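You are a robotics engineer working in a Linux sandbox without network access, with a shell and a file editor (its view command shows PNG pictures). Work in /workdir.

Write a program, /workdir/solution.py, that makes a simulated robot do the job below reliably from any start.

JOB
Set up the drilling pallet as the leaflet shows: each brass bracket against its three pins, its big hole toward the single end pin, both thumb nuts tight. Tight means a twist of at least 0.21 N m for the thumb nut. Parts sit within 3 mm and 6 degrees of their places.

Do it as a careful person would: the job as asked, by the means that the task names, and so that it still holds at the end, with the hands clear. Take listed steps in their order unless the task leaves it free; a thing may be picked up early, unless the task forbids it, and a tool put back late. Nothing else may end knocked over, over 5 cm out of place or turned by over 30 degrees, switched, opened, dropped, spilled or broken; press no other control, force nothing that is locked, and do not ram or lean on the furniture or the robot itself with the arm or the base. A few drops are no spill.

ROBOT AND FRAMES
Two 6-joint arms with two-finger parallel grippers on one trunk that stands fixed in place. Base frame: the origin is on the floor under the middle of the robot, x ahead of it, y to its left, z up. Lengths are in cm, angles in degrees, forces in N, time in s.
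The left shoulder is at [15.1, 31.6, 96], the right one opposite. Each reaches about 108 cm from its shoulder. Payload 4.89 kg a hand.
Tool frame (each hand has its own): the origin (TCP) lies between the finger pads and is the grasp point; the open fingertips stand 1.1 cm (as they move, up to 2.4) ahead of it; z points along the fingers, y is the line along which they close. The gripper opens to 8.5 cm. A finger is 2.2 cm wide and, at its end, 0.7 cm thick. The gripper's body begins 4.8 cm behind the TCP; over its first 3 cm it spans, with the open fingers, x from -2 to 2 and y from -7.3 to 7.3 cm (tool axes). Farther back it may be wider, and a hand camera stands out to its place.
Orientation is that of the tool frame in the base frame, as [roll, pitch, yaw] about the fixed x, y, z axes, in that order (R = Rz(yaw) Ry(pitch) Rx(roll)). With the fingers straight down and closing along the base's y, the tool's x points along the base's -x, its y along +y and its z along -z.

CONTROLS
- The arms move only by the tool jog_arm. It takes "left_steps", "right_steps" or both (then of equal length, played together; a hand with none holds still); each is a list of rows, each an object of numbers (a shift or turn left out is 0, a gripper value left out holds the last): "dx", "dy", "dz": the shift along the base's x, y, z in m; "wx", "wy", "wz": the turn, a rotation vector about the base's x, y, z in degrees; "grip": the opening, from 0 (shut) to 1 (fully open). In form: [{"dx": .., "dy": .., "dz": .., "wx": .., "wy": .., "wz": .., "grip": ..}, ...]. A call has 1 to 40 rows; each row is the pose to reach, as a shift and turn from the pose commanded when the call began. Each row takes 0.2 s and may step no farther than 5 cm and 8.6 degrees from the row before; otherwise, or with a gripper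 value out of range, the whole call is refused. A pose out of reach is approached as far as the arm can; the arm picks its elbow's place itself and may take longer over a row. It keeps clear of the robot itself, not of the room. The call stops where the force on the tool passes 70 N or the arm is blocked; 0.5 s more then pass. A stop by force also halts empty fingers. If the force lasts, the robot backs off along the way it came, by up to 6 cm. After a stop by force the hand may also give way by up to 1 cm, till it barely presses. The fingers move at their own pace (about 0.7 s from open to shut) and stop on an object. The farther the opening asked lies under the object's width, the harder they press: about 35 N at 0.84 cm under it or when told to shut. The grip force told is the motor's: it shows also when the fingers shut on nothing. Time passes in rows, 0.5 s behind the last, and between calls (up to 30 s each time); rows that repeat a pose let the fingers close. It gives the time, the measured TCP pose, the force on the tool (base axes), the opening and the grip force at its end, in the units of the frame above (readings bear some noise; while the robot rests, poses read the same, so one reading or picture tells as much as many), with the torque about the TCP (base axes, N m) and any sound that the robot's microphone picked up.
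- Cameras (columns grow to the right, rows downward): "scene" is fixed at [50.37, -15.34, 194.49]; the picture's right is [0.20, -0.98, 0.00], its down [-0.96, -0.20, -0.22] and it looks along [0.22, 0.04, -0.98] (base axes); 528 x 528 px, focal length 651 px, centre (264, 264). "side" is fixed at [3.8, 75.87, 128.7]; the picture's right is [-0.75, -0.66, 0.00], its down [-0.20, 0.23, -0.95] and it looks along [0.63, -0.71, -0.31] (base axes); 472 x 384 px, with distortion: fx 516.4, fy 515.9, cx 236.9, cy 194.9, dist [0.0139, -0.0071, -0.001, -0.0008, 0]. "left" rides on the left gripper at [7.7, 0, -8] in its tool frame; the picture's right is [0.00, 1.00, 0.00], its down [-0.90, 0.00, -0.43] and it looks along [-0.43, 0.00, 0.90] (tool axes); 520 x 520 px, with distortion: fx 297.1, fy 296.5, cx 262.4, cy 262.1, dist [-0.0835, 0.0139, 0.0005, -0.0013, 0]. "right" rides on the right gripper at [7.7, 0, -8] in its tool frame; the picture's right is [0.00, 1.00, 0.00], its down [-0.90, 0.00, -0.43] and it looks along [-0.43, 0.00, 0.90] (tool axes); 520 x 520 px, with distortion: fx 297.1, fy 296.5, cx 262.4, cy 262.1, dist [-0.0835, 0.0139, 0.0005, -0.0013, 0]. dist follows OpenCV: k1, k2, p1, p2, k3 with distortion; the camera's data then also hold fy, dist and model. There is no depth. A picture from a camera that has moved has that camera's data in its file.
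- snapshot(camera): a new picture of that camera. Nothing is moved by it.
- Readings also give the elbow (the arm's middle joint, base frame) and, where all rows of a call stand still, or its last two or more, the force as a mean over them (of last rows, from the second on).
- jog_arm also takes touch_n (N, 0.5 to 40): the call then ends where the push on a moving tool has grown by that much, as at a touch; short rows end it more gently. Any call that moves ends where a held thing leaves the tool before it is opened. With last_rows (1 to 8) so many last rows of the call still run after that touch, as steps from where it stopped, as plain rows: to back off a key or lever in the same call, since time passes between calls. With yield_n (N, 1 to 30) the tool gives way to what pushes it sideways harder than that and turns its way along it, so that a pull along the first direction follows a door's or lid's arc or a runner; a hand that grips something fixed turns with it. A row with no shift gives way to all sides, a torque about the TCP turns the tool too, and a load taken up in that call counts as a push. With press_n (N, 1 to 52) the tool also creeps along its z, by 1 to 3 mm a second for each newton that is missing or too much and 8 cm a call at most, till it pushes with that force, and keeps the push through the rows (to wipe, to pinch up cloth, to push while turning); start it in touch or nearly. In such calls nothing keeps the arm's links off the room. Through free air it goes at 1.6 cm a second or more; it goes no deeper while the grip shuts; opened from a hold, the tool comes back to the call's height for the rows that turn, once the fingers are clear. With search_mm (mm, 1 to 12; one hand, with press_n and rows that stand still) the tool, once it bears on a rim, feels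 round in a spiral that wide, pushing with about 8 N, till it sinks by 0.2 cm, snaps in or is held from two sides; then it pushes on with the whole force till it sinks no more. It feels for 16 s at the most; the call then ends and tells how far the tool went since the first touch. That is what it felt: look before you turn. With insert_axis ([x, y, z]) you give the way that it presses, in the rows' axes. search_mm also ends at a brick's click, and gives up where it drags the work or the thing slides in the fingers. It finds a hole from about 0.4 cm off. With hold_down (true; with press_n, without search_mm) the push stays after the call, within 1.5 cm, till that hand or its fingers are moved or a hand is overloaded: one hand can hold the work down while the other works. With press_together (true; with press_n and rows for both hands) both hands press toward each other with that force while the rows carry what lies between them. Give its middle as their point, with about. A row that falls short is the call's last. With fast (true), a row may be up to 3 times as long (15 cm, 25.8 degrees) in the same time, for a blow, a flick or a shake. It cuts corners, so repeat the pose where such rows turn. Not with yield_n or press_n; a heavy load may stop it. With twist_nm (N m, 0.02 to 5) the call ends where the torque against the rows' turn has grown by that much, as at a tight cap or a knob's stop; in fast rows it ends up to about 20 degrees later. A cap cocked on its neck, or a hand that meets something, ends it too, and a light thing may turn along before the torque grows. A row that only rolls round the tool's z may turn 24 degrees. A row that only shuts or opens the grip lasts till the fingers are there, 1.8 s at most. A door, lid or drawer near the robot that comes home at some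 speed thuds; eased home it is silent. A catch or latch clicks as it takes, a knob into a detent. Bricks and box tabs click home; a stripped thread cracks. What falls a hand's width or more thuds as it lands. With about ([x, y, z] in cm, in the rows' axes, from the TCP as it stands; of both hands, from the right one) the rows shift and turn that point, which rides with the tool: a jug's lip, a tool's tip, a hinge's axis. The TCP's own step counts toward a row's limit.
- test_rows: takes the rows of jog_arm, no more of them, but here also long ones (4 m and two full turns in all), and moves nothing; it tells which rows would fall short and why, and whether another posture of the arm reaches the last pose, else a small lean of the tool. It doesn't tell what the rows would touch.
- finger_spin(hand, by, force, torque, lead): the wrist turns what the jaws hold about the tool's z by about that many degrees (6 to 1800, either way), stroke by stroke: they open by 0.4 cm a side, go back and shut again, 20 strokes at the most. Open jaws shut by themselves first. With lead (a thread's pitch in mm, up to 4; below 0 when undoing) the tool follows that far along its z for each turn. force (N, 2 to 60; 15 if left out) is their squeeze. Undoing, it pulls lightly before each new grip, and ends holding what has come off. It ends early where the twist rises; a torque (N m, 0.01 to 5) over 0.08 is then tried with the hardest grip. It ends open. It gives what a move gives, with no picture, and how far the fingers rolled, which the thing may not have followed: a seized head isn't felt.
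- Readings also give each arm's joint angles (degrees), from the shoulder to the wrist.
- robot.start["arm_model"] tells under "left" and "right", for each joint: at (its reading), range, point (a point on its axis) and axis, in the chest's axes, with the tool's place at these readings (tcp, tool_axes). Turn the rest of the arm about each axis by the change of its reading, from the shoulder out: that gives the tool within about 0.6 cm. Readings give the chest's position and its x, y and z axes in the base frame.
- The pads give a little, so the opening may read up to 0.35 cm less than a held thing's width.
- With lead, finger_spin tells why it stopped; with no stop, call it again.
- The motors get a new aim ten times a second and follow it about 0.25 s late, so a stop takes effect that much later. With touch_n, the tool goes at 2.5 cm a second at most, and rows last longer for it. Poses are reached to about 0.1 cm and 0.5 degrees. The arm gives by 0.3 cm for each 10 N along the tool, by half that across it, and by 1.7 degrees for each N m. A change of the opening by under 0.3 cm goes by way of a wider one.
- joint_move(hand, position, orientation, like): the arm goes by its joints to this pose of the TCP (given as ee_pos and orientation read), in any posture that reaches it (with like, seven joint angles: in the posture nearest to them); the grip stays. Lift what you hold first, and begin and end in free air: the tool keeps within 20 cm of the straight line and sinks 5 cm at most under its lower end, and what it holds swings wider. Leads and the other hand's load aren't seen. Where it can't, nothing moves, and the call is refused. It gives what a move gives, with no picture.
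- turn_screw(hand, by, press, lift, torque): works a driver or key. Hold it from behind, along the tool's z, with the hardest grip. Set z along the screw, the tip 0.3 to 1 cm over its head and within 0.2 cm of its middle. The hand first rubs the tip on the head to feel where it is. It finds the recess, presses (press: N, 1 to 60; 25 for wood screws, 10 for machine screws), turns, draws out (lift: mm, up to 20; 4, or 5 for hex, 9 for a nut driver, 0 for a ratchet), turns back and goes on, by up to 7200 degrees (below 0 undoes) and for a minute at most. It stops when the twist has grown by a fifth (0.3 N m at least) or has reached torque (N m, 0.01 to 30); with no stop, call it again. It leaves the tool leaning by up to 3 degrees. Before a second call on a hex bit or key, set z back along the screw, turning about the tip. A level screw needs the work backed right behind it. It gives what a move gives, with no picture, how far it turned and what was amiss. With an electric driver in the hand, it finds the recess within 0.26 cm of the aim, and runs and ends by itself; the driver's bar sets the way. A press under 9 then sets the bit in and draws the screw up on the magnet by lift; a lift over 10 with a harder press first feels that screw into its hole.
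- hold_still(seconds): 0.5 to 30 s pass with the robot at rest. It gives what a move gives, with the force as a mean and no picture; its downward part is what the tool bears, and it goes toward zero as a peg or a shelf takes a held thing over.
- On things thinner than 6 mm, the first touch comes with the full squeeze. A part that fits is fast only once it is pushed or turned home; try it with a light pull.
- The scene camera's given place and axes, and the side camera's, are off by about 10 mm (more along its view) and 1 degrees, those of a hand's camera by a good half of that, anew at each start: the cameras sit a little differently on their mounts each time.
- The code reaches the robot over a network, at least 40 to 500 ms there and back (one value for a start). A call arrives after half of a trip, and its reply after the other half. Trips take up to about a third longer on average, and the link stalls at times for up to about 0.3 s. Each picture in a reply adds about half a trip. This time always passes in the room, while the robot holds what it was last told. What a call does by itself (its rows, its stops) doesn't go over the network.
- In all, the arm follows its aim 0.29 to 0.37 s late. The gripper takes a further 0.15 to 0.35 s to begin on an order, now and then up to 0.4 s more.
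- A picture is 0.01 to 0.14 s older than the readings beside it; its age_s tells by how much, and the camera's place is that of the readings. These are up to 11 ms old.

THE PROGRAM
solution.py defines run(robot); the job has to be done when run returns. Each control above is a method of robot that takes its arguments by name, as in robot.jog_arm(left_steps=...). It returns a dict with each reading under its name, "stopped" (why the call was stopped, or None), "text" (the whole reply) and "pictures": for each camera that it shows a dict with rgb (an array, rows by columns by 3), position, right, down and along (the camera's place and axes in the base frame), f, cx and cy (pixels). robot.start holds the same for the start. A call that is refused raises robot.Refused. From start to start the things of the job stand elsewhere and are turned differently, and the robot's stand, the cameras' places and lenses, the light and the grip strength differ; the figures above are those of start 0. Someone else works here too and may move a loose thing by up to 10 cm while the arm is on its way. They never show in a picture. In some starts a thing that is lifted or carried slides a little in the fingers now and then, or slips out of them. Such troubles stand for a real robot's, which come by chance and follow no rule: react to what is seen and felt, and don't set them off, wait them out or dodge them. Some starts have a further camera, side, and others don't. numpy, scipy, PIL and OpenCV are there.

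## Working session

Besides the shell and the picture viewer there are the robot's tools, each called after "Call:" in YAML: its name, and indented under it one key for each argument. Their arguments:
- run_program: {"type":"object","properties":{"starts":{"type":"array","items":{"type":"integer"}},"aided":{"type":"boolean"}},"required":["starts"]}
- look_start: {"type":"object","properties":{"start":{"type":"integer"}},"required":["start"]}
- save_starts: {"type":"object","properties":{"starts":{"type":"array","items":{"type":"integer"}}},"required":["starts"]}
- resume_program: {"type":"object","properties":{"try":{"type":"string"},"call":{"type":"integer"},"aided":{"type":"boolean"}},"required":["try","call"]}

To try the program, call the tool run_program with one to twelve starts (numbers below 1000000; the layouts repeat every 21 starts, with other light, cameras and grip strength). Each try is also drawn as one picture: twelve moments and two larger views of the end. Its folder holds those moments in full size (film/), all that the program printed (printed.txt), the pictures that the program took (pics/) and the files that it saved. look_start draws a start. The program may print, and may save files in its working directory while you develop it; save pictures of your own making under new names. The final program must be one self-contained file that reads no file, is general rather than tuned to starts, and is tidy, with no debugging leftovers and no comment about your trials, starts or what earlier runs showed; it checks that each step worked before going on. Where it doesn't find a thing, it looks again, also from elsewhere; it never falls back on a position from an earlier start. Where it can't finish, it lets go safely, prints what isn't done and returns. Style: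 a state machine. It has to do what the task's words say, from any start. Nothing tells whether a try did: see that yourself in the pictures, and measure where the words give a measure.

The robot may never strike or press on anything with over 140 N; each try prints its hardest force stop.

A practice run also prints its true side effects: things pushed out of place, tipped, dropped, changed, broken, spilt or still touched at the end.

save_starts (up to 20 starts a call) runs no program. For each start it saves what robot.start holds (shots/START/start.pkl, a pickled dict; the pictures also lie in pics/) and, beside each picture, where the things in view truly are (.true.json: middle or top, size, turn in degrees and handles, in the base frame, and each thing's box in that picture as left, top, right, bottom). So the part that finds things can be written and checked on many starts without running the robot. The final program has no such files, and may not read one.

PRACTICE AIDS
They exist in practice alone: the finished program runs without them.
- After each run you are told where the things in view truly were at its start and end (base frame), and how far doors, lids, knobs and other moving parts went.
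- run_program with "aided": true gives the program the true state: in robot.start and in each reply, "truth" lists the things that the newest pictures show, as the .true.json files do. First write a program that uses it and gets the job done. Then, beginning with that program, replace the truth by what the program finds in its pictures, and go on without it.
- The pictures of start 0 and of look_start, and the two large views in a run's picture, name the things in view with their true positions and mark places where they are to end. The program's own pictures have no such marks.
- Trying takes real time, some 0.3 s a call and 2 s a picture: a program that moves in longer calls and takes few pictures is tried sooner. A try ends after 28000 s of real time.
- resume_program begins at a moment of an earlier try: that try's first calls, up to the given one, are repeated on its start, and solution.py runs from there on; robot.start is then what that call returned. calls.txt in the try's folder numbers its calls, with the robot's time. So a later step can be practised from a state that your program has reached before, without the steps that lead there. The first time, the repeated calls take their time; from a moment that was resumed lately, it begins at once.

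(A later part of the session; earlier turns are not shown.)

Call:
run_program:
  starts: [71,72,73,74,75,76,80,83]

```text
start 71: the program ran to its end; ended at 1046 s after 326 calls; force stops 0; side effects: none; picture: runs/032_start71/film.png
truly, at the start (base frame, cm): locating pin middle [66.8, 9.2, 76.3], turned -92.0 degrees; locating pin middle [70.6, 9.0, 76.3], turned -92.0 degrees; locating pin middle [74.4, 8.9, 76.3], turned -92.0 degrees; heel post middle [94.1, 10.4, 77.1], turned -29.0 degrees; rest block middle [83.2, 18.6, 74.6], turned 43.0 degrees; brass bracket middle [72.2, -12.8, 75.8], turned -127.0 degrees; strap clamp middle [87.3, -43.6, 74.6], turned -130.0 degrees; thick washer middle [82.9, 8.5, 76.8], turned -92.0 degrees; locating pin middle [66.6, 5.2, 76.3], turned -92.0 degrees; locating pin middle [70.4, 5.0, 76.3], turned -92.0 degrees; locating pin middle [74.2, 4.9, 76.3], turned -92.0 degrees; heel post middle [103.7, 8.1, 77.1], turned 90.0 degrees; rest block middle [65.7, -9.4, 74.6], turned -11.0 degrees; brass bracket middle [70.9, -19.7, 75.8], turned -80.0 degrees; strap clamp middle [74.7, -37.4, 74.6], turned 139.0 degrees; thick washer middle [82.7, 4.5, 76.8], turned -92.0 degrees
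truly, at the end (base frame, cm): locating pin middle [86.7, -4.6, 76.7], turned -15.0 degrees; locating pin middle [82.3, -4.6, 76.7], turned -150.0 degrees; locating pin middle [88.5, -6.5, 76.7], turned -120.0 degrees; heel post middle [84.5, -12.7, 78.0], turned -104.0 degrees; rest block middle [84.5, -6.5, 76.8], turned -90.0 degrees; brass bracket middle [84.6, -6.4, 79.2], turned -90.0 degrees; strap clamp middle [84.5, -23.3, 81.0], turned 90.0 degrees; thick washer middle [84.5, -9.7, 81.8], turned -96.0 degrees; locating pin middle [80.5, -26.5, 76.7], turned -135.0 degrees; locating pin middle [86.7, -28.4, 76.7], turned 166.0 degrees; locating pin middle [82.3, -28.4, 76.7], turned -45.0 degrees; heel post middle [84.5, -20.3, 78.0], turned 45.0 degrees; rest block middle [84.5, -26.5, 76.8], turned 90.0 degrees; brass bracket middle [84.4, -26.6, 79.2], turned 90.0 degrees; strap clamp middle [84.4, -9.7, 81.0], turned -90.0 degrees; thick washer middle [84.5, -23.4, 81.8], turned -112.0 degrees
Done: the pallet is set up and both thumb nuts are tight.
calls 326 time 1046.2 cpu 89 MB 371

start 72: the program ran to its end; ended at 1119 s after 322 calls; force stops 0; side effects: none; picture: runs/032_start72/film.png
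truly, at the start (base frame, cm): locating pin middle [80.3, 9.4, 76.3], turned -91.0 degrees; locating pin middle [84.1, 9.4, 76.3], turned -91.0 degrees; locating pin middle [87.9, 9.4, 76.3], turned -91.0 degrees; heel post middle [75.2, -0.7, 77.1], turned -152.0 degrees; rest block middle [66.2, 11.8, 74.6], turned -52.0 degrees; brass bracket middle [70.3, -13.6, 75.8], turned -73.0 degrees; strap clamp middle [65.7, -48.0, 74.6], turned 77.0 degrees; thick washer middle [96.4, 9.3, 76.8], turned -91.0 degrees; locating pin middle [80.3, 5.4, 76.3], turned -91.0 degrees; locating pin middle [84.1, 5.4, 76.3], turned -91.0 degrees; locating pin middle [87.9, 5.4, 76.3], turned -91.0 degrees; heel post middle [73.8, -7.3, 77.1], turned 51.0 degrees; rest block middle [81.6, -44.7, 74.6], turned -80.0 degrees; brass bracket middle [65.3, -22.4, 75.8], turned -90.0 degrees; strap clamp middle [65.6, -34.6, 74.6], turned 98.0 degrees; thick washer middle [96.4, 5.3, 76.8], turned -91.0 degrees
truly, at the end (base frame, cm): locating pin middle [82.3, -9.6, 76.7], turned -15.0 degrees; locating pin middle [86.7, -9.6, 76.7], turned 165.0 degrees; locating pin middle [88.5, -11.5, 76.7], turned 180.0 degrees; heel post middle [84.5, -17.7, 78.0], turned -92.0 degrees; rest block middle [84.5, -11.5, 76.8], turned -90.0 degrees; brass bracket middle [84.4, -31.6, 79.2], turned 90.0 degrees; strap clamp middle [84.5, -28.3, 81.0], turned 90.0 degrees; thick washer middle [84.5, -14.7, 81.8], turned -96.0 degrees; locating pin middle [82.3, -33.4, 76.7], turned -45.0 degrees; locating pin middle [80.5, -31.5, 76.7], turned -135.0 degrees; locating pin middle [86.7, -33.4, 76.7], turned -30.0 degrees; heel post middle [84.5, -25.3, 78.0], turned 111.0 degrees; rest block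 middle [84.5, -31.5, 76.8], turned -90.0 degrees; brass bracket middle [84.6, -11.4, 79.2], turned -90.0 degrees; strap clamp middle [84.5, -14.8, 81.0], turned -90.0 degrees; thick washer middle [84.5, -28.3, 81.8], turned -118.0 degrees
Done: the pallet is set up and both thumb nuts are tight.
calls 322 time 1118.5 cpu 92 MB 370

start 73: the program ran to its end; ended at 1154 s after 315 calls; force stops 0; side effects: none; picture: runs/032_start73/film.png
truly, at the start (base frame, cm): locating pin middle [79.2, 5.1, 76.3], turned -81.0 degrees; locating pin middle [82.9, 5.7, 76.3], turned -81.0 degrees; locating pin middle [86.7, 6.3, 76.3], turned -81.0 degrees; heel post middle [63.8, -3.2, 77.1], turned -174.0 degrees; rest block middle [94.1, -9.9, 74.6], turned -163.0 degrees; brass bracket middle [68.2, -13.1, 75.8], turned -79.0 degrees; strap clamp middle [67.4, -32.4, 74.6], turned 68.0 degrees; thick washer middle [95.1, 7.7, 76.8], turned -81.0 degrees; locating pin middle [79.8, 1.1, 76.3], turned -81.0 degrees; locating pin middle [83.6, 1.8, 76.3], turned -81.0 degrees; locating pin middle [87.3, 2.4, 76.3], turned -81.0 degrees; heel post middle [65.1, 4.4, 77.1], turned 146.0 degrees; rest block middle [97.1, -34.0, 74.6], turned 72.0 degrees; brass bracket middle [66.3, -23.9, 75.8], turned -98.0 degrees; strap clamp middle [83.7, -51.4, 74.6], turned -136.0 degrees; thick washer middle [95.7, 3.8, 76.8], turned -81.0 degrees
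truly, at the end (base frame, cm): locating pin middle [88.5, -11.5, 76.7], turned -106.0 degrees; locating pin middle [86.7, -9.7, 76.7], turned 180.0 degrees; locating pin middle [82.3, -9.7, 76.7], turned -132.0 degrees; heel post middle [84.5, -25.3, 78.0], turned -130.0 degrees; rest block middle [84.5, -11.6, 76.8], turned -90.0 degrees; brass bracket middle [84.6, -11.4, 79.2], turned -90.0 degrees; strap clamp middle [84.5, -14.9, 81.0], turned -90.0 degrees; thick washer middle [84.5, -14.8, 81.8], turned -97.0 degrees; locating pin middle [86.7, -33.4, 76.7], turned 180.0 degrees; locating pin middle [82.3, -33.4, 76.7], turned -30.0 degrees; locating pin middle [80.5, -31.5, 76.7], turned -119.0 degrees; heel post middle [84.5, -17.8, 78.0], turned -169.0 degrees; rest block middle [84.5, -31.6, 76.8], turned -90.0 degrees; brass bracket middle [84.4, -31.6, 79.2], turned 90.0 degrees; strap clamp middle [84.5, -28.3, 81.0], turned 90.0 degrees; thick washer middle [84.5, -28.4, 81.8], turned -108.0 degrees
Done: the pallet is set up and both thumb nuts are tight.
calls 315 time 1153.4 cpu 88 MB 352

start 74: the program ran to its end; ended at 1018 s after 325 calls; force stops 0; side effects: none; picture: runs/032_start74/film.png
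truly, at the start (base frame, cm): locating pin middle [81.6, 20.5, 76.3], turned -110.0 degrees; locating pin middle [85.2, 19.2, 76.3], turned -110.0 degrees; locating pin middle [88.7, 17.9, 76.3], turned -110.0 degrees; heel post middle [67.7, 13.9, 77.1], turned 154.0 degrees; rest block middle [96.9, -1.3, 74.6], turned -62.0 degrees; brass bracket middle [70.1, -18.7, 75.8], turned -64.0 degrees; strap clamp middle [78.5, -34.4, 74.6], turned -180.0 degrees; thick washer middle [96.7, 15.0, 76.8], turned -110.0 degrees; locating pin middle [80.2, 16.7, 76.3], turned -110.0 degrees; locating pin middle [83.8, 15.4, 76.3], turned -110.0 degrees; locating pin middle [87.4, 14.1, 76.3], turned -110.0 degrees; heel post middle [65.0, -1.9, 77.1], turned 30.0 degrees; rest block middle [71.7, -0.5, 74.6], turned 106.0 degrees; brass bracket middle [67.7, -28.6, 75.8], turned 60.0 degrees; strap clamp middle [92.9, -44.3, 74.6], turned -166.0 degrees; thick washer middle [95.4, 11.2, 76.8], turned -110.0 degrees
truly, at the end (base frame, cm): locating pin middle [86.7, 0.3, 76.7], turned -180.0 degrees; locating pin middle [82.3, 0.3, 76.7], turned -180.0 degrees; locating pin middle [88.5, -1.5, 76.7], turned -105.0 degrees; heel post middle [84.5, -7.7, 78.0], turned -161.0 degrees; rest block middle [84.5, -21.6, 76.8], turned 90.0 degrees; brass bracket middle [84.6, -1.4, 79.2], turned -90.0 degrees; strap clamp middle [84.5, -4.8, 81.0], turned -90.0 degrees; thick washer middle [84.5, -4.8, 81.8], turned -118.0 degrees; locating pin middle [80.5, -21.5, 76.7], turned -164.0 degrees; locating pin middle [86.7, -23.4, 76.7], turned -58.0 degrees; locating pin middle [82.3, -23.4, 76.7], turned -71.0 degrees; heel post middle [84.5, -15.3, 78.0], turned 75.0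 degrees; rest block middle [84.5, -1.5, 76.8], turned -90.0 degrees; brass bracket middle [84.4, -21.6, 79.2], turned 90.0 degrees; strap clamp middle [84.4, -18.2, 81.0], turned 90.0 degrees; thick washer middle [84.5, -18.4, 81.8], turned -157.0 degrees
Done: the pallet is set up and both thumb nuts are tight.
calls 325 time 1017.6 cpu 91 MB 401

start 75: the program ran to its end; ended at 1109 s after 330 calls; force stops 0; side effects: none; picture: runs/032_start75/film.png
truly, at the start (base frame, cm): locating pin middle [77.2, 11.1, 76.3], turned -106.0 degrees; locating pin middle [80.9, 10.0, 76.3], turned -106.0 degrees; locating pin middle [84.5, 8.9, 76.3], turned -106.0 degrees; heel post middle [68.7, 15.2, 77.1], turned -108.0 degrees; rest block middle [89.2, 18.7, 74.6], turned 58.0 degrees; brass bracket middle [70.3, -13.8, 75.8], turned -74.0 degrees; strap clamp middle [67.8, -35.7, 74.6], turned -86.0 degrees; thick washer middle [92.7, 6.5, 76.8], turned -106.0 degrees; locating pin middle [76.1, 7.2, 76.3], turned -106.0 degrees; locating pin middle [79.7, 6.2, 76.3], turned -106.0 degrees; locating pin middle [83.4, 5.1, 76.3], turned -106.0 degrees; heel post middle [82.8, 17.8, 77.1], turned -30.0 degrees; rest block middle [65.1, 3.0, 74.6], turned 105.0 degrees; brass bracket middle [69.8, -20.2, 75.8], turned -110.0 degrees; strap clamp middle [96.0, -36.3, 74.6], turned -131.0 degrees; thick washer middle [91.5, 2.7, 76.8], turned -106.0 degrees
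truly, at the end (base frame, cm): locating pin middle [82.3, -4.7, 76.7], turned -164.0 degrees; locating pin middle [86.7, -4.7, 76.7], turned 151.0 degrees; locating pin middle [88.5, -6.5, 76.7], turned -135.0 degrees; heel post middle [84.5, -20.4, 78.0], turned 147.0 degrees; rest block middle [84.5, -6.6, 76.8], turned 90.0 degrees; brass bracket middle [84.6, -6.4, 79.2], turned -90.0 degrees; strap clamp middle [84.5, -9.8, 81.0], turned -90.0 degrees; thick washer middle [84.5, -9.8, 81.8], turned -120.0 degrees; locating pin middle [80.5, -26.6, 76.7], turned -150.0 degrees; locating pin middle [82.3, -28.4, 76.7], turned -47.0 degrees; locating pin middle [86.7, -28.4, 76.7], turned 149.0 degrees; heel post middle [84.5, -12.7, 78.0], turned -15.0 degrees; rest block middle [84.5, -26.5, 76.8], turned 90.0 degrees; brass bracket middle [84.4, -26.6, 79.2], turned 90.0 degrees; strap clamp middle [84.5, -23.2, 81.0], turned 90.0 degrees; thick washer middle [84.6, -23.4, 81.8], turned -136.0 degrees
Done: the pallet is set up and both thumb nuts are tight.
calls 330 time 1108.6 cpu 90 MB 436

start 76: the program ran to its end; ended at 1388 s after 433 calls; force stops 0; side effects: none; picture: runs/032_start76/film.png
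truly, at the start (base frame, cm): locating pin middle [74.8, 17.6, 76.3], turned -90.0 degrees; locating pin middle [78.6, 17.6, 76.3], turned -90.0 degrees; locating pin middle [82.4, 17.5, 76.3], turned -90.0 degrees; heel post middle [70.4, 22.1, 77.1], turned -61.0 degrees; rest block middle [67.3, 2.3, 74.6], turned -119.0 degrees; brass bracket middle [71.6, -17.0, 75.8], turned -89.0 degrees; strap clamp middle [83.3, -33.7, 74.6], turned -163.0 degrees; thick washer middle [90.9, 17.5, 76.8], turned -90.0 degrees; locating pin middle [74.8, 13.6, 76.3], turned -90.0 degrees; locating pin middle [78.6, 13.6, 76.3], turned -90.0 degrees; locating pin middle [82.4, 13.5, 76.3], turned -90.0 degrees; heel post middle [68.8, 12.4, 77.1], turned 122.0 degrees; rest block middle [63.8, -22.9, 74.6], turned 126.0 degrees; brass bracket middle [72.8, -21.3, 75.8], turned -91.0 degrees; strap clamp middle [72.2, -30.7, 74.6], turned 17.0 degrees; thick washer middle [90.9, 13.5, 76.8], turned -90.0 degrees
truly, at the end (base frame, cm): locating pin middle [86.7, 0.3, 76.7], turned -150.0 degrees; locating pin middle [82.3, 0.3, 76.7], turned -169.0 degrees; locating pin middle [88.5, -1.6, 76.7], turned -74.0 degrees; heel post middle [84.5, -7.7, 78.0], turned -15.0 degrees; rest block middle [84.5, -1.5, 76.8], turned -90.0 degrees; brass bracket middle [84.6, -1.4, 79.2], turned -90.0 degrees; strap clamp middle [84.5, -18.3, 81.0], turned 90.0 degrees; thick washer middle [84.5, -4.8, 81.8], turned -123.0 degrees; locating pin middle [80.5, -21.5, 76.7], turned -135.0 degrees; locating pin middle [86.7, -23.4, 76.7], turned 165.0 degrees; locating pin middle [82.3, -23.4, 76.7], turned -45.0 degrees; heel post middle [84.5, -15.4, 78.0], turned 167.0 degrees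; rest block middle [84.5, -21.5, 76.8], turned 90.0 degrees; brass bracket middle [84.4, -21.6, 79.2], turned 90.0 degrees; strap clamp middle [84.5, -4.8, 81.0], turned -90.0 degrees; thick washer middle [84.5, -18.3, 81.8], turned -157.0 degrees
Trouble: the left arm was stopped in row 10 (left hand): the held thing left the tool
Trouble: the right arm was stopped in row 9 (right hand): the held thing left the tool
Trouble: the fingers missed the thumb nut
Done: the pallet is set up and both thumb nuts are tight.
calls 433 time 1388.0 cpu 153 MB 437

start 80: the program ran to its end; ended at 1073 s after 315 calls; force stops 0; side effects: none; picture: runs/032_start80/film.png
truly, at the start (base frame, cm): locating pin middle [81.5, 21.7, 76.3], turned -115.0 degrees; locating pin middle [85.0, 20.1, 76.3], turned -115.0 degrees; locating pin middle [88.4, 18.4, 76.3], turned -115.0 degrees; heel post middle [103.4, -6.1, 77.1], turned 119.0 degrees; rest block middle [71.6, -33.6, 74.6], turned -8.0 degrees; brass bracket middle [76.2, -18.3, 75.8], turned -49.0 degrees; strap clamp middle [84.8, -36.8, 74.6], turned 104.0 degrees; thick washer middle [96.1, 14.8, 76.8], turned -115.0 degrees; locating pin middle [79.8, 18.1, 76.3], turned -115.0 degrees; locating pin middle [83.2, 16.5, 76.3], turned -115.0 degrees; locating pin middle [86.7, 14.8, 76.3], turned -115.0 degrees; heel post middle [74.8, 5.5, 77.1], turned 75.0 degrees; rest block middle [68.1, -16.6, 74.6], turned -178.0 degrees; brass bracket middle [72.8, -26.9, 75.8], turned -96.0 degrees; strap clamp middle [102.5, -20.6, 74.6], turned 175.0 degrees; thick washer middle [94.3, 11.2, 76.8], turned -115.0 degrees
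truly, at the end (base frame, cm): locating pin middle [87.3, 0.3, 76.7], turned -180.0 degrees; locating pin middle [91.7, 0.3, 76.7], turned -149.0 degrees; locating pin middle [93.5, -1.6, 76.7], turned -165.0 degrees; heel post middle [89.5, -15.4, 78.0], turned 58.0 degrees; rest block middle [89.5, -21.5, 76.8], turned -91.0 degrees; brass bracket middle [89.6, -1.4, 79.2], turned -90.0 degrees; strap clamp middle [89.5, -18.3, 81.0], turned 90.0 degrees; thick washer middle [89.5, -4.8, 81.8], turned -141.0 degrees; locating pin middle [85.5, -21.5, 76.7], turned -165.0 degrees; locating pin middle [87.3, -23.4, 76.7], turned -73.0 degrees; locating pin middle [91.7, -23.4, 76.7], turned -73.0 degrees; heel post middle [89.5, -7.7, 78.0], turned 119.0 degrees; rest block middle [89.5, -1.5, 76.8], turned -90.0 degrees; brass bracket middle [89.4, -21.6, 79.2], turned 90.0 degrees; strap clamp middle [89.5, -4.8, 81.0], turned -90.0 degrees; thick washer middle [89.5, -18.3, 81.8], turned -156.0 degrees
Done: the pallet is set up and both thumb nuts are tight.
calls 315 time 1072.9 cpu 88 MB 382

start 83: the program ran to its end; ended at 1168 s after 329 calls; force stops 0; side effects: none; picture: runs/032_start83/film.png
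truly, at the start (base frame, cm): locating pin middle [84.9, 15.3, 76.3], turned -97.0 degrees; locating pin middle [88.7, 14.9, 76.3], turned -97.0 degrees; locating pin middle [92.5, 14.4, 76.3], turned -97.0 degrees; heel post middle [68.4, -6.5, 77.1], turned 42.0 degrees; rest block middle [71.2, -21.3, 74.6], turned -95.0 degrees; brass bracket middle [75.8, -16.0, 75.8], turned -104.0 degrees; strap clamp middle [85.2, -38.4, 74.6], turned -62.0 degrees; thick washer middle [100.9, 13.4, 76.8], turned -97.0 degrees; locating pin middle [77.7, 14.5, 75.9], turned -58.0 degrees; locating pin middle [88.2, 10.9, 76.3], turned -97.0 degrees; locating pin middle [92.0, 10.4, 76.3], turned -97.0 degrees; heel post middle [93.5, 24.0, 77.1], turned -152.0 degrees; rest block middle [75.8, -34.2, 74.6], turned 60.0 degrees; brass bracket middle [76.4, -10.2, 75.8], turned -102.0 degrees; strap clamp middle [75.6, -43.2, 74.6], turned -158.0 degrees; thick washer middle [100.5, 9.4, 76.8], turned -97.0 degrees
truly, at the end (base frame, cm): locating pin middle [91.7, 0.3, 76.7], turned -135.0 degrees; locating pin middle [87.3, 0.3, 76.7], turned -167.0 degrees; locating pin middle [93.5, -1.5, 76.7], turned -149.0 degrees; heel post middle [89.5, -15.3, 78.0], turned 103.0 degrees; rest block middle [89.5, -1.6, 76.8], turned -90.0 degrees; brass bracket middle [89.4, -21.6, 79.2], turned 90.0 degrees; strap clamp middle [89.5, -4.9, 81.0], turned -90.0 degrees; thick washer middle [89.4, -4.7, 81.8], turned -81.0 degrees; locating pin middle [87.3, -23.4, 76.7], turned -8.0 degrees; locating pin middle [85.5, -21.5, 76.7], turned -148.0 degrees; locating pin middle [91.7, -23.4, 76.7], turned -69.0 degrees; heel post middle [89.5, -7.7, 78.0], turned 179.0 degrees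; rest block middle [89.5, -21.5, 76.8], turned 90.0 degrees; brass bracket middle [89.6, -1.4, 79.2], turned -90.0 degrees; strap clamp middle [89.5, -18.3, 81.0], turned 90.0 degrees; thick washer middle [89.5, -18.4, 81.8], turned -141.0 degrees
Trouble: the bracket is not where it was
Done: the pallet is set up and both thumb nuts are tight.
calls 329 time 1168.3 cpu 99 MB 430
```

```bash
cd /workdir && cat dev/build.py && python3 dev/build.py final && wc solution.py && ls
```

```text
"""build.py [final] | [extra.py ...] [resume RUN CALL [STATE]]"""
import sys,glob,re,pickle,zlib,base64
a=sys.argv[1:]
src=''.join(open(f).read() for f in sorted(glob.glob('/workdir/src/*.py')))
if a==['final']:
    src=re.sub(r'^ *trace\(.*\n','',src,flags=re.M)
else:
    src+=open('/workdir/dev/hook.py').read()
    for f in a:
        if f.endswith('.py'): src+=open(f).read()
    if 'resume' in a:
        r=a[a.index('resume')+1:]
        d='/workdir/runs/'+r[0];S=pickle.load(open(d+'/dump.pkl','rb'))['states']
        k=[k for k in S if k[0]==int(r[1])][0];print(d,k)
        src+=f"\n_RESUME=({k[0]},{(r[2] if r[2:] else k[1])!r},{base64.b64encode(zlib.compress(S[k]))!r})\n"
open('/workdir/solution.py','w').write(src)
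  2106  12142 101919 solution.py
dev
log.txt
pics
runs
shots
solution.py
src
start0
v
```

```bash
cd /workdir && sed -n 1,560p solution.py
```

```text
"""Sets up the drilling pallet in the leaflet's order: pins, rest blocks, brackets,
heel posts, strap clamps, washers, thumb nuts.

Lengths are in cm and angles in degrees. A pose is a 4 x 4 matrix. The frame of a
part has its origin in the middle of its foot, z up and x along its length.
"""
from dataclasses import dataclass, field, replace
from functools import cached_property, lru_cache
from itertools import product, takewhile

import cv2
import numpy as np
from numpy.lib.stride_tricks import sliding_window_view
from numpy.linalg import inv, norm
from scipy import ndimage
from scipy.optimize import least_squares
from scipy.spatial import ConvexHull
from scipy.spatial.transform import Rotation, Slerp

X, Y, Z = np.eye(3)


# ---------------------------------------------------------------- poses

def shift(x=0.0, y=0.0, z=0.0):
    pose = np.eye(4)
    pose[:3, 3] = x, y, z
    return pose


def turn(vector):
    pose = np.eye(4)
    pose[:3, :3] = cv2.Rodrigues(np.radians(np.asarray(vector, float)))[0]
    return pose


def turn_of(pose):
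    return Rotation.from_matrix(pose[:3, :3]).as_rotvec(degrees=True)


def placed(pose, points):
    return np.asarray(points, float) @ pose[:3, :3].T + pose[:3, 3]


def unit(vectors):
    return vectors / np.maximum(norm(vectors, axis=-1, keepdims=True), 1e-9)


def wrapped(angle):
    return (angle + 180) % 360 - 180


def heading(vector):
    return np.degrees(np.arctan2(vector[..., 1], vector[..., 0]))


def slant(direction):
    """The angle between a unit vector and straight up."""
    return np.degrees(np.arccos(np.clip(direction[..., 2], -1, 1)))


def steps(low, high, pitch):
    return np.linspace(low, high, int(np.ceil((high - low) / pitch - 1e-9)) + 1)


def lattice(low, high, pitch):
    axes = [steps(a, b, pitch) for a, b in zip(low, high)]
    return np.stack(np.meshgrid(*axes, indexing="ij"), -1)


# ---------------------------------------------------------------- shapes

def circle(centre, radius, normal=Z, pitch=0.2):
    """Points and tangents of a circle whose normal lies along y or z."""
    angle = np.linspace(0, 2 * np.pi, max(12, int(2 * np.pi * radius / pitch)), endpoint=False)
    spokes = np.outer(np.cos(angle), X) + np.outer(np.sin(angle), np.cross(normal, X))
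    return np.asarray(centre) + radius * spokes, np.cross(normal, spokes)


def segment(start, end, pitch=0.2):
    """Points and tangents of a straight edge."""
    count = int(np.clip(norm(end - start) / pitch, 1, 30))
    along = (np.arange(count) + 0.5) / count
    return start + np.outer(along, end - start), np.tile(unit(end - start), (count, 1))


class Solid:
    """A convex body, given by its corners."""

    def __init__(self, corners):
        self.corners = np.array(corners, float)
        self.hull = ConvexHull(self.corners)
        self.planes = np.unique(self.hull.equations.round(6), axis=0)

    @cached_property
    def creases(self):
        hull, found = self.hull, []
        for face, others in enumerate(hull.neighbors):
            for other in others:
                if other > face and hull.equations[face, :3] @ hull.equations[other, :3] < 0.85:
                    ends = np.intersect1d(hull.simplices[face], hull.simplices[other])
                    found.append(segment(*self.corners[ends]))
        return found

    def edges(self, eye):
        return self.creases

    def cuts(self, eye, points, reach):
        """Which rays from the eye meet the body within reach times the way to their point."""
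        room = -(self.planes[:, :3] @ eye + self.planes[:, 3] + 0.012)
        rate = (points - eye) @ self.planes[:, :3].T + 1e-12
        when = room / rate
        enter = np.where(rate < 0, when, 0).max(1)
        return enter < np.where(rate > 0, when, reach).min(1)

    def skin(self, pitch):
        """Points spread over the surface."""
        points = lattice(self.corners.min(0), self.corners.max(0), pitch).reshape(-1, 3)
        depth = points @ self.planes[:, :3].T + self.planes[:, 3]
        face, gap = depth.argmax(1), depth.max(1)
        return (points - gap[:, None] * self.planes[face, :3])[abs(gap) < pitch / 2]


class Cylinder(Solid):
    def __init__(self, radius, foot, top, x=0.0, y=0.0):
        self.radius = radius
        self.ends = np.array([[x, y, foot], [x, y, top]])
        super().__init__(np.vstack([circle(end, radius, pitch=radius / 4)[0] for end in self.ends]))

    @cached_property
    def creases(self):
        return [circle(end, self.radius) for end in self.ends]

    def edges(self, eye):
        toward = (eye - self.ends[0]) * (1, 1, 0)
        near = self.radius / max(norm(toward), self.radius)
        toward = unit(toward) * self.radius
        aside = np.array([-toward[1], toward[0], 0]) * np.sqrt(1 - near ** 2)
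        return self.creases + [segment(*(self.ends + near * toward + s * aside)) for s in (1, -1)]

    def skin(self, pitch):
        foot, top = self.ends
        rings = [circle(foot + h * Z, self.radius, pitch=pitch * 0.7)
                 for h in steps(0, top[2] - foot[2], pitch)]
        rings += [circle(end, self.radius / 2, pitch=pitch) for end in self.ends]
        return np.vstack([ring[0] for ring in rings])


def box(xs, ys, zs):
    return Solid(list(product(xs, ys, zs)))


def both(half):
    return -half, half


class Shape:
    """Convex bodies, the mouths (centre, radius, normal) of holes in them, and a colour."""

    def __init__(self, tint, solids, holes=(), pitch=0.25):
        self.tint, self.solids, self.pitch = tint, solids, pitch
        self.holes = [(np.array(c, float), n, circle(c, r, n, 0.12)) for c, r, n in holes]
        self.corners = np.vstack([solid.corners for solid in solids])
        self.middle = (self.corners.min(0) + self.corners.max(0)) / 2
        self.radius = norm(self.corners - self.middle, axis=1).max()

    @cached_property
    def skin(self):
        return np.vstack([solid.skin(self.pitch) for solid in self.solids])

    def cuts(self, eye, points, reach=1.0):
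        return np.any([solid.cuts(eye, points, reach) for solid in self.solids], axis=0)

    def contains(self, points, depth):
        return np.any([(points @ solid.planes[:, :3].T + solid.planes[:, 3]).max(1) < -depth
                       for solid in self.solids], axis=0)

    def outline(self, eye):
        """The edges seen from the eye: points, normals across the line of sight (outward on
        the contour), and which of the points lie on the contour and which round a hole."""
        edges = [edge for solid in self.solids for edge in solid.edges(eye)]
        plain = sum(len(edge[0]) for edge in edges)
        edges += [rim for centre, normal, rim in self.holes if unit(eye - centre) @ normal > 0.25]
        points, tangents = (np.vstack(column) for column in zip(*edges))
        seen = np.flatnonzero(~self.cuts(eye, points))
        points = points[seen]
        normals = unit(np.cross(tangents[seen], points - eye))
        free = [~self.cuts(eye, points + s * 0.06 * normals, 9.0) for s in (1, -1)]
        normals[free[1]] *= -1
        return points, normals, free[0] | free[1], seen >= plain


# The pallet's frame lies in the middle of its top face, x along its length. It has two
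# like stations, half a turn apart; these are the places in the one toward +x.
PALLET_HEIGHT = 2.2
HEEL_X, STUD_X, WORK_X = 3.8, 6.8, 10.0
STUD_TOP = 6.5
PIN_HOLES = [(WORK_X, -3.925), (11.825, -2.2), (11.825, 2.2)]
BUSH_RADIUS = 0.93
BUSHES = np.array([(s * x, s * y, 0) for s in (1, -1) for x, y in PIN_HOLES + [(HEEL_X, 0)]])
PALLET = Shape(
    "grey",
    [box(both(14.5), both(6.2), (-1.45, 0)), box(both(16), both(6.5), (-PALLET_HEIGHT, -1.45))]
    + [Cylinder(0.38, 0, STUD_TOP, x) for x in both(STUD_X)]
    + [Cylinder(0.28, 0, 0.8, x, y) for x, y in product(both(WORK_X), both(2))],
    [(centre, BUSH_RADIUS, Z) for centre in BUSHES], pitch=0.45)

RACK_HOLES = list(product((-8.15, -4.35, -0.55, 3.55), both(2)))
RACK_PEGS = list(product([7.95], both(2)))
RACK = Shape("bluish", [box(both(9.78), both(3.55), (0, 1.45))], pitch=0.45)
PEGS = Shape("grey", [Cylinder(r, 1.45, top, x, y)
                      for x, y in RACK_PEGS for r, top in ((0.7, 2.6), (0.38, 3.15))])

PIN = Shape("steel", [Cylinder(0.6, 0.2, 3.6), Cylinder(0.48, 0, 3.8)])
BLOCK = Shape("grey", [box(both(3), both(1.1), (0, 1.2))],
              [((x, 0, z), 0.39, n) for x in both(2) for z, n in ((1.2, Z), (0, -Z))])
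BRACKET = Shape(
    "brass",
    [box(both(3.3), both(1.2), (0, 0.7)), box(both(2.8), both(0.4), (0.7, 3.0)),
     box((1.9, 2.9), both(0.7), (3.2, 3.6)), box((-2.9, -1.9), both(0.7), (3.2, 3.6))],
    [((x, 0.4 * s, z), r, s * Y) for s in (1, -1) for x, z, r in ((1.7, 1.9, 0.75), (-1.2, 1.8, 0.28))])
POST = Shape("black", [Cylinder(0.38, 0, 1), Cylinder(0.53, 0.15, 1.4), Cylinder(0.95, 1.4, 5.5),
                       Cylinder(0.32, 5.5, 6.27)])
STRAP = Shape(
    "red",
    [Solid([(x, y, z) for y in both(1.1)
            for x, z in ((-4.1, 0), (-4.1, 1.2), (2.5, 1.2), (4.1, 0.5), (4.1, 0))])],
    [((x, 0, z), 0.47, n) for x in (0.1, -2.9) for z, n in ((1.2, Z), (0, -Z))])
WASHER = Shape("black", [Cylinder(1.11, 0, 0.4)], [((0, 0, 0.4), 0.4, Z), ((0, 0, 0), 0.4, -Z)])
NUT = Shape("steel", [Cylinder(0.74, 0, 1), Cylinder(1.45, 1, 1.8)],
            [((0, 0, 1.8), 0.43, Z), ((0, 0, 0), 0.43, -Z)])
LEAFLET = Shape("white", [Solid([(x, y, z) for y in both(21) for x, z in ((0, 0), (15, 26), (18, 0))])])


# ---------------------------------------------------------------- kinds of parts

@dataclass
class Faces:
    """Two opposite faces that the pads can pinch, as x and z spans of a frame midway between."""
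    width: float
    xs: tuple
    zs: tuple
    frame: np.ndarray = field(default_factory=shift)
    cost: float = 0.0


@dataclass(eq=False)
class Kind:
    name: str
    shape: Shape
    seats: list  # its poses in a station
    entry: float  # how far above its seat it meets the hole, dowels or stud that guide it
    drop: float  # how far above its seat it may be let go
    twins: np.ndarray  # the turns that leave it looking the same
    rests: list  # the attitudes in which it can lie, upright first
    faces: list


def twins(shape, count, flips=False):
    over = shift(*shape.middle) @ turn(180 * X) @ shift(*-shape.middle)
    return np.array([flip @ turn(360 / count * n * Z)
                     for flip in [shift(), over][:1 + flips] for n in range(count)])


UPRIGHT, ON_SIDE, ON_OTHER_SIDE, UPSIDE_DOWN = (turn(angle * X) for angle in (0, 90, -90, 180))
ON_END = turn(-90 * Y)


def flat_faces(height, xs, ys, cost):
    """The foot and the top of a part."""
    return Faces(height, xs, ys, shift(z=height / 2) @ ON_SIDE, cost)


def end_faces(length, ys, zs, cost):
    return Faces(length, ys, zs, turn(90 * Z), cost)


PINS = Kind("locating pin", PIN, [shift(x, y, -1.4) for x, y in PIN_HOLES], 1.4, -0.3,
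            twins(PIN, 24, True), [UPRIGHT, ON_SIDE],
            [Faces(1.2, both(0.3), (0.2, 3.6)), flat_faces(3.8, both(0.35), both(0.35), 2.0)])
BLOCKS = Kind("rest block", BLOCK, [shift(WORK_X) @ turn(90 * Z)], 0.8, 0.55,
              twins(BLOCK, 2, True), [UPRIGHT, ON_SIDE, ON_END],
              [Faces(2.2, both(3), (0, 1.2)), end_faces(6.0, both(1.1), (0, 1.2), 1.5),
               flat_faces(1.2, both(3), both(1.1), 1.0)])
BRACKETS = Kind("bracket", BRACKET, [shift(WORK_X + 0.08, -0.08, 1.2) @ turn(-90 * Z)], 1.2, 0.0,
                twins(BRACKET, 1), [UPRIGHT, turn(100 * X), turn(-100 * X), UPSIDE_DOWN],
                [Faces(0.8, both(2.8), (0.7, 3.0)), Faces(2.4, both(3.3), (0, 0.7), cost=2.0),
                 end_faces(6.6, both(1.2), (0, 0.7), 2.0), flat_faces(3.0, both(1.8), both(0.4), 2.0)])
POSTS = Kind("heel post", POST, [shift(HEEL_X, 0, -1.3)], 1.3, -0.3,
             twins(POST, 24), [UPRIGHT, ON_SIDE],
             [Faces(2.0, both(0.3), (1.5, 5.4)), flat_faces(6.3, both(0.3), both(0.3), 3.0)])
STRAPS = Kind("strap clamp", STRAP, [shift(STUD_X - 0.1, 0, 4.2)], 2.3, 0.0,
              twins(STRAP, 1), [UPRIGHT, ON_SIDE, ON_OTHER_SIDE, UPSIDE_DOWN, ON_END],
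              [Faces(2.2, (-4.1, 3.0), (0, 1.2)), flat_faces(1.2, (-4.1, 2.5), both(1.1), 1.0),
               end_faces(8.2, both(1.1), (0, 0.8), 9.0)])
WASHERS = Kind("washer", WASHER, [shift(STUD_X, 0, 5.4)], 1.1, 0.5,
               twins(WASHER, 24, True), [UPRIGHT],
               [Faces(2.3, both(0.3), (0, 0.4)), flat_faces(0.4, both(0.8), both(0.8), 3.0)])
NUTS = Kind("thumb nut", NUT, [shift(STUD_X, 0, 5.8)], 0.7, 0.0,
            twins(NUT, 24), [UPRIGHT, UPSIDE_DOWN, ON_SIDE, turn(54 * X)],
            [Faces(2.94, both(0.3), (1, 1.8)), flat_faces(1.8, both(0.6), both(0.6), 2.0)])
LEAFLET_ORDER = [PINS, BLOCKS, BRACKETS, POSTS, STRAPS, WASHERS, NUTS]


# ---------------------------------------------------------------- pictures

EDGE_BINS = 12


def ramp(values, low, high):
    return np.clip((values - low) / (high - low), 0, 1).astype(np.float32)


def sampled(image, pixels, border=0.0):
    grid = np.asarray(pixels, np.float32)
    flat = grid if grid.ndim == 3 else grid.reshape(1, -1, 2)
    values = cv2.remap(image, flat, None, cv2.INTER_LINEAR, borderValue=[border] * 4)
    return values.reshape(grid.shape[:-1] + image.shape[2:])


def disc(radius):
    return cv2.getStructuringElement(cv2.MORPH_ELLIPSE, (2 * int(radius) + 1,) * 2)


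def blobs(mask):
    return cv2.findContours(mask.astype(np.uint8), cv2.RETR_EXTERNAL, cv2.CHAIN_APPROX_NONE)[0]


def told_pose(picture):
    """The camera's pose as the picture gives it."""
    pose = shift(*picture["position"])
    axes = np.column_stack([picture[name] for name in ("right", "down", "along")])
    pose[:3, :3] = Rotation.from_matrix(axes).as_matrix()
    return pose


class View:
    """A picture with its camera. Where hidden is set, the robot is in the way."""

    def __init__(self, picture):
        self.rgb = np.asarray(picture["rgb"], np.float32)
        self.pose = told_pose(picture)
        self.focal = np.array([picture["f"], picture.get("fy", picture["f"])])
        self.centre = np.array([picture["cx"], picture["cy"]]) - 0.5
        self.lens = np.array(picture.get("dist", np.zeros(5)), float)
        self.hidden = np.zeros(self.rgb.shape[:2], np.float32)
        self.picture, self.smaller = picture, {}

    def reduced(self, factor):
        """The same view with fewer pixels."""
        if factor <= 1:
            return self
        if factor not in self.smaller:
            view = self.smaller[factor] = View(self.picture)
            view.rgb, view.hidden = (cv2.resize(image, None, None, 1 / factor, 1 / factor, cv2.INTER_AREA)
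                                     for image in (self.rgb, self.hidden))
            view.focal, view.centre = self.focal / factor, (self.centre + 0.5) / factor - 0.5
        self.smaller[factor].pose = self.pose
        return self.smaller[factor]

    def copy(self):
        """The same view, free of the maps that have been worked out from it."""
        view = View(self.picture)
        view.pose, view.hidden = self.pose, self.hidden.copy()
        return view

    def without(self, things):
        """The same view, blind to the edges of these things, given as (shape, pose)."""
        view = self.copy()
        for shape, pose in things:
            outline = Trace(self, shape, pose, things)
            strokes = outline.across[:, ::-1] * (1, -1) * max(shape.radius / 30, 0.1) * self.scale(pose[:3, 3])
            ends = np.stack([outline.pixels - strokes, outline.pixels + strokes], 1)
            cv2.polylines(view.hidden, np.round(ends * 8).astype(np.int32), False, 1, 3, shift=3)
        return view

    @property
    def eye(self):
        return self.pose[:3, 3]

    def project(self, points):
        local = (np.asarray(points) - self.eye) @ self.pose[:3, :3]
        depth = np.maximum(local[..., 2], norm(local[..., :2], axis=-1) / 3 + 1e-6)
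        x, y = local[..., 0] / depth, local[..., 1] / depth
        k1, k2, p1, p2, k3 = self.lens
        r = x * x + y * y
        gain = 1 + r * (k1 + r * (k2 + r * k3))
        bent = (x * gain + 2 * p1 * x * y + p2 * (r + 2 * x * x),
                y * gain + 2 * p2 * x * y + p1 * (r + 2 * y * y))
        return np.stack(bent, -1) * self.focal + self.centre

    def on_level(self, pixels, height):
        """Where the rays through these pixels meet a level plane."""
        bent = (np.reshape(pixels, (-1, 1, 2)) - self.centre) / self.focal
        flat = cv2.undistortPoints(bent, np.eye(3), self.lens)[:, 0]
        rays = np.c_[flat, np.ones(len(flat))] @ self.pose[:3, :3].T
        return self.eye + rays * ((height - self.eye[2]) / np.minimum(rays[:, 2:], -0.05))

    def scale(self, point):
        """Pixels per cm at a point."""
        return self.focal[0] / norm(point - self.eye)

    def shows(self, pixels):
        return sampled(self.hidden, pixels, 1.0) < 0.1

    def silhouette(self, bodies, margin=0):
        """The pixels covered by convex bodies, each given by its corners."""
        mask = np.zeros(self.hidden.shape, np.uint8)
        for corners in bodies:
            hull = cv2.convexHull(np.round(self.project(corners) * 8).astype(np.int32))
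            cv2.fillConvexPoly(mask, hull, 1, shift=3)
        return cv2.dilate(mask, disc(margin)) > 0

    def covered_by(self, shape, pose, margin=0):
        return self.silhouette([placed(pose, solid.corners) for solid in shape.solids], margin)

    def differs_from(self, earlier):
        """Which pixels have changed since an earlier view by the same fixed camera."""
        change = cv2.GaussianBlur(np.log((self.rgb + 20) / (earlier.rgb + 20)), (0, 0), 0.8)
        return abs(change - np.median(change, (0, 1))).max(2) > 0.12

    @cached_property
    def grey(self):
        return self.rgb.mean(2)

    @cached_property
    def gradients(self):
        tone = cv2.GaussianBlur(np.sqrt(self.rgb + 10) * 24, (0, 0), 0.6)
        return [cv2.Scharr(tone, -1, *order, scale=1 / 32) for order in ((1, 0), (0, 1))]

    @cached_property
    def edge_maps(self):
        """For each direction, how clearly an edge runs across it near each pixel."""
        gx, gy = self.gradients
        xx, xy, yy = (gx * gx).mean(2), (gx * gy).mean(2), (gy * gy).mean(2)
        floor = cv2.dilate(xx + yy, disc(1)) + 30
        maps = []
        for angle in np.arange(EDGE_BINS) * 2 * np.pi / EDGE_BINS:
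            along = np.maximum((xx - yy) * np.cos(angle) + 2 * xy * np.sin(angle), 0)
            clear = (along ** 3 / ((xx + yy + 1e-3) ** 2 * floor)).astype(np.float32) * (self.hidden < 0.2)
            maps.append(cv2.GaussianBlur(cv2.dilate(clear, disc(1)), (0, 0), 0.8))
        return np.array(maps)

    @cached_property
    def tints(self):
        """How well each pixel fits each colour. They are judged against the bench, which under
        any colour cast is the warmest of the picture's large, mildly coloured parts."""
        red, green, blue = np.log(cv2.GaussianBlur(self.rgb, (0, 0), 0.7) + 12).transpose(2, 0, 1)
        warm, yellow = red - green, green - blue
        tone = warm + yellow
        mild = (abs(warm - 0.6 * yellow) < 0.22) & (tone < 0.8) & (green > np.percentile(green, 75) - 0.8)
        woody = mild & (tone >= np.percentile(tone[mild], 80))
        for _ in range(4):
            woody = mild & (abs(tone - np.median(tone[woody])) < 0.15)
        bench_warm, bench_yellow, bench_light = (np.median(c[woody]) for c in (warm, yellow, green))
        warm, yellow, light = warm - bench_warm, yellow - bench_yellow, green - bench_light
        pale = ramp(-(warm + yellow), 0.12, 0.24)
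        tints = {"red": ramp(warm, 0.2, 0.4), "blue": ramp(-(warm + yellow), 0.65, 0.9),
                 "bluish": ramp(-(warm + yellow), 0.5, 0.66)}
        plain = (1 - tints["red"]) * (1 - tints["blue"])
        tints["brass"] = np.maximum(ramp(yellow - 1.2 * warm, 0.08, 0.2) * ramp(yellow, -0.2, -0.1),
                                    ramp(light, 0.25, 0.35) * ramp(yellow - 1.2 * warm, -0.08, 0.02)) * plain
        plain *= 1 - tints["brass"]
        tints["black"] = np.maximum(ramp(-light, 0.7, 1.0), pale * ramp(-light, 0.15, 0.5)) * plain
        tints["grey"] = np.maximum(pale * plain, tints["black"])
        tints["steel"] = np.maximum(pale, ramp(-light, 0.3, 0.6)) * plain
        tints["white"] = pale * plain * ramp(light, -0.45, -0.25)
        tints["bench"] = plain * (1 - tints["grey"])
        return tints


# ---------------------------------------------------------------- fitting shapes to pictures

@dataclass
class Fit:
    pose: np.ndarray
    edges: float = 0.0  # share of the outline that lies on edges of the picture
    holes: float = 0.0  # the same for the holes alone
    colour: float = 0.0  # share of the silhouette that has the shape's colour
    seen: float = 0.0  # share of the outline that nothing hides
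    credit: float = 1.0  # what other evidence says for or against it

    @property
    def score(self):
        return self.credit * self.edges * (0.4 + 0.6 * min(self.colour / 0.8, 1)) * min(self.seen / 0.3, 1)


def best_of(fits):
    return max(fits, key=lambda fit: fit.score, default=Fit(shift()))


def freedom(shifts=(), turns=()):
    """The ways a pose may change; the length of each vector is the change to be expected."""
    return np.array([np.r_[v, 0, 0, 0] for v in shifts] + [np.r_[0, 0, 0, v] for v in turns]).T


SLIDING = freedom((X, Y), [10 * Z])
TUMBLING = freedom((X, Y, Z), (15 * X, 15 * Y, 15 * Z))


class Trace:
    """The outline of a shape as one view would show it."""

    def __init__(self, view, shape, pose, blockers=(), whole=False):
        points, normals, contour, hole = shape.outline(placed(inv(pose), view.eye))
        points, normals = placed(pose, points), normals @ pose[:3, :3].T
        pixels = view.project(points)
        seen = view.shows(pixels) | whole
        for other, where in blockers:
            back = inv(where)
            seen &= ~other.cuts(placed(back, view.eye), placed(back, points), 0.995)
        self.view, self.seen = view, seen.mean()
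        self.points, self.pixels, self.contour, self.hole = (
            values[seen] for values in (points, pixels, contour, hole))
        self.motion = np.stack([view.project(self.points + 0.01 * axis) - self.pixels
                                for axis in (X, Y, Z)], -1) * 100
        tangents = np.cross(normals[seen], self.points - view.eye)
        across = unit(np.einsum("nij,nj->ni", self.motion, tangents))[:, ::-1] * (1, -1)
        outward = np.einsum("ni,nij,nj->n", across, self.motion, normals[seen])
        self.across = across * np.sign(outward)[:, None]
        self.weights = np.where(self.contour, 1.0, np.where(self.hole, 0.7, 0.35))

    def nearest_edges(self, reach):
        """For each point, the way in pixels to the likeliest edge, and how clear that is."""
        if not len(self.pixels):
            return np.zeros(0), np.zeros(0)
        way = np.arange(-reach - 1, reach + 1.01, 0.5)
        line = self.pixels[:, None] + way[:, None] * self.across[:, None]
        gx, gy = (sampled(gradient, line) for gradient in self.view.gradients)
        nx, ny = self.across.T[:, :, None, None]
        across = np.sqrt(((gx * nx + gy * ny) ** 2).mean(2))
        along = np.sqrt(((gx * ny - gy * nx) ** 2).mean(2))[:, 2:-2]
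        before, peak, after = across[:, :-4], across[:, 2:-2], across[:, 4:]
        crest = (peak >= across[:, 1:-3]) & (peak >= across[:, 3:-1]) & (peak > 1.5 * along)
        merit = crest * peak / (peak + 15) * np.exp(-(way[2:-2] / reach) ** 2)
        best = np.arange(len(line)), merit.argmax(1)
        bend = np.maximum(2 * peak[best] - before[best] - after[best], 1e-3)
        offsets = way[2:-2][best[1]] + np.clip((after[best] - before[best]) / (2 * bend), -0.5, 0.5)
        return offsets, crest[best] * ramp(peak[best], 2.0, 6.0)


def judged(views, shape, pose, blockers=()):
    """How well the views agree with a shape in this pose."""
    hits, weights, holes, colours, seen = [], [], [], [], []
    for view in views:
        outline = Trace(view, shape, pose, blockers)
        offsets, clear = outline.nearest_edges(1.5)
        slack = 0.5 + 0.02 * view.scale(pose[:3, 3])
        hits.append(clear * ramp(abs(offsets), 2 * slack, slack))
        weights.append(outline.weights)
        holes.append(outline.hole)
        seen.append(outline.seen)
        if len(outline.points) > 2:
            inside = view.covered_by(shape, pose) & view.silhouette([outline.points]) & (view.hidden == 0)
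            colours.extend(view.tints[shape.tint][inside])
    hits, weights, holes = map(np.concatenate, (hits, weights, holes))
    if not colours:
        return Fit(pose)
    return Fit(pose, np.average(hits, weights=weights), hits[holes].sum() / max(holes.sum(), 1),
               float(np.mean(colours)), max(seen))
```

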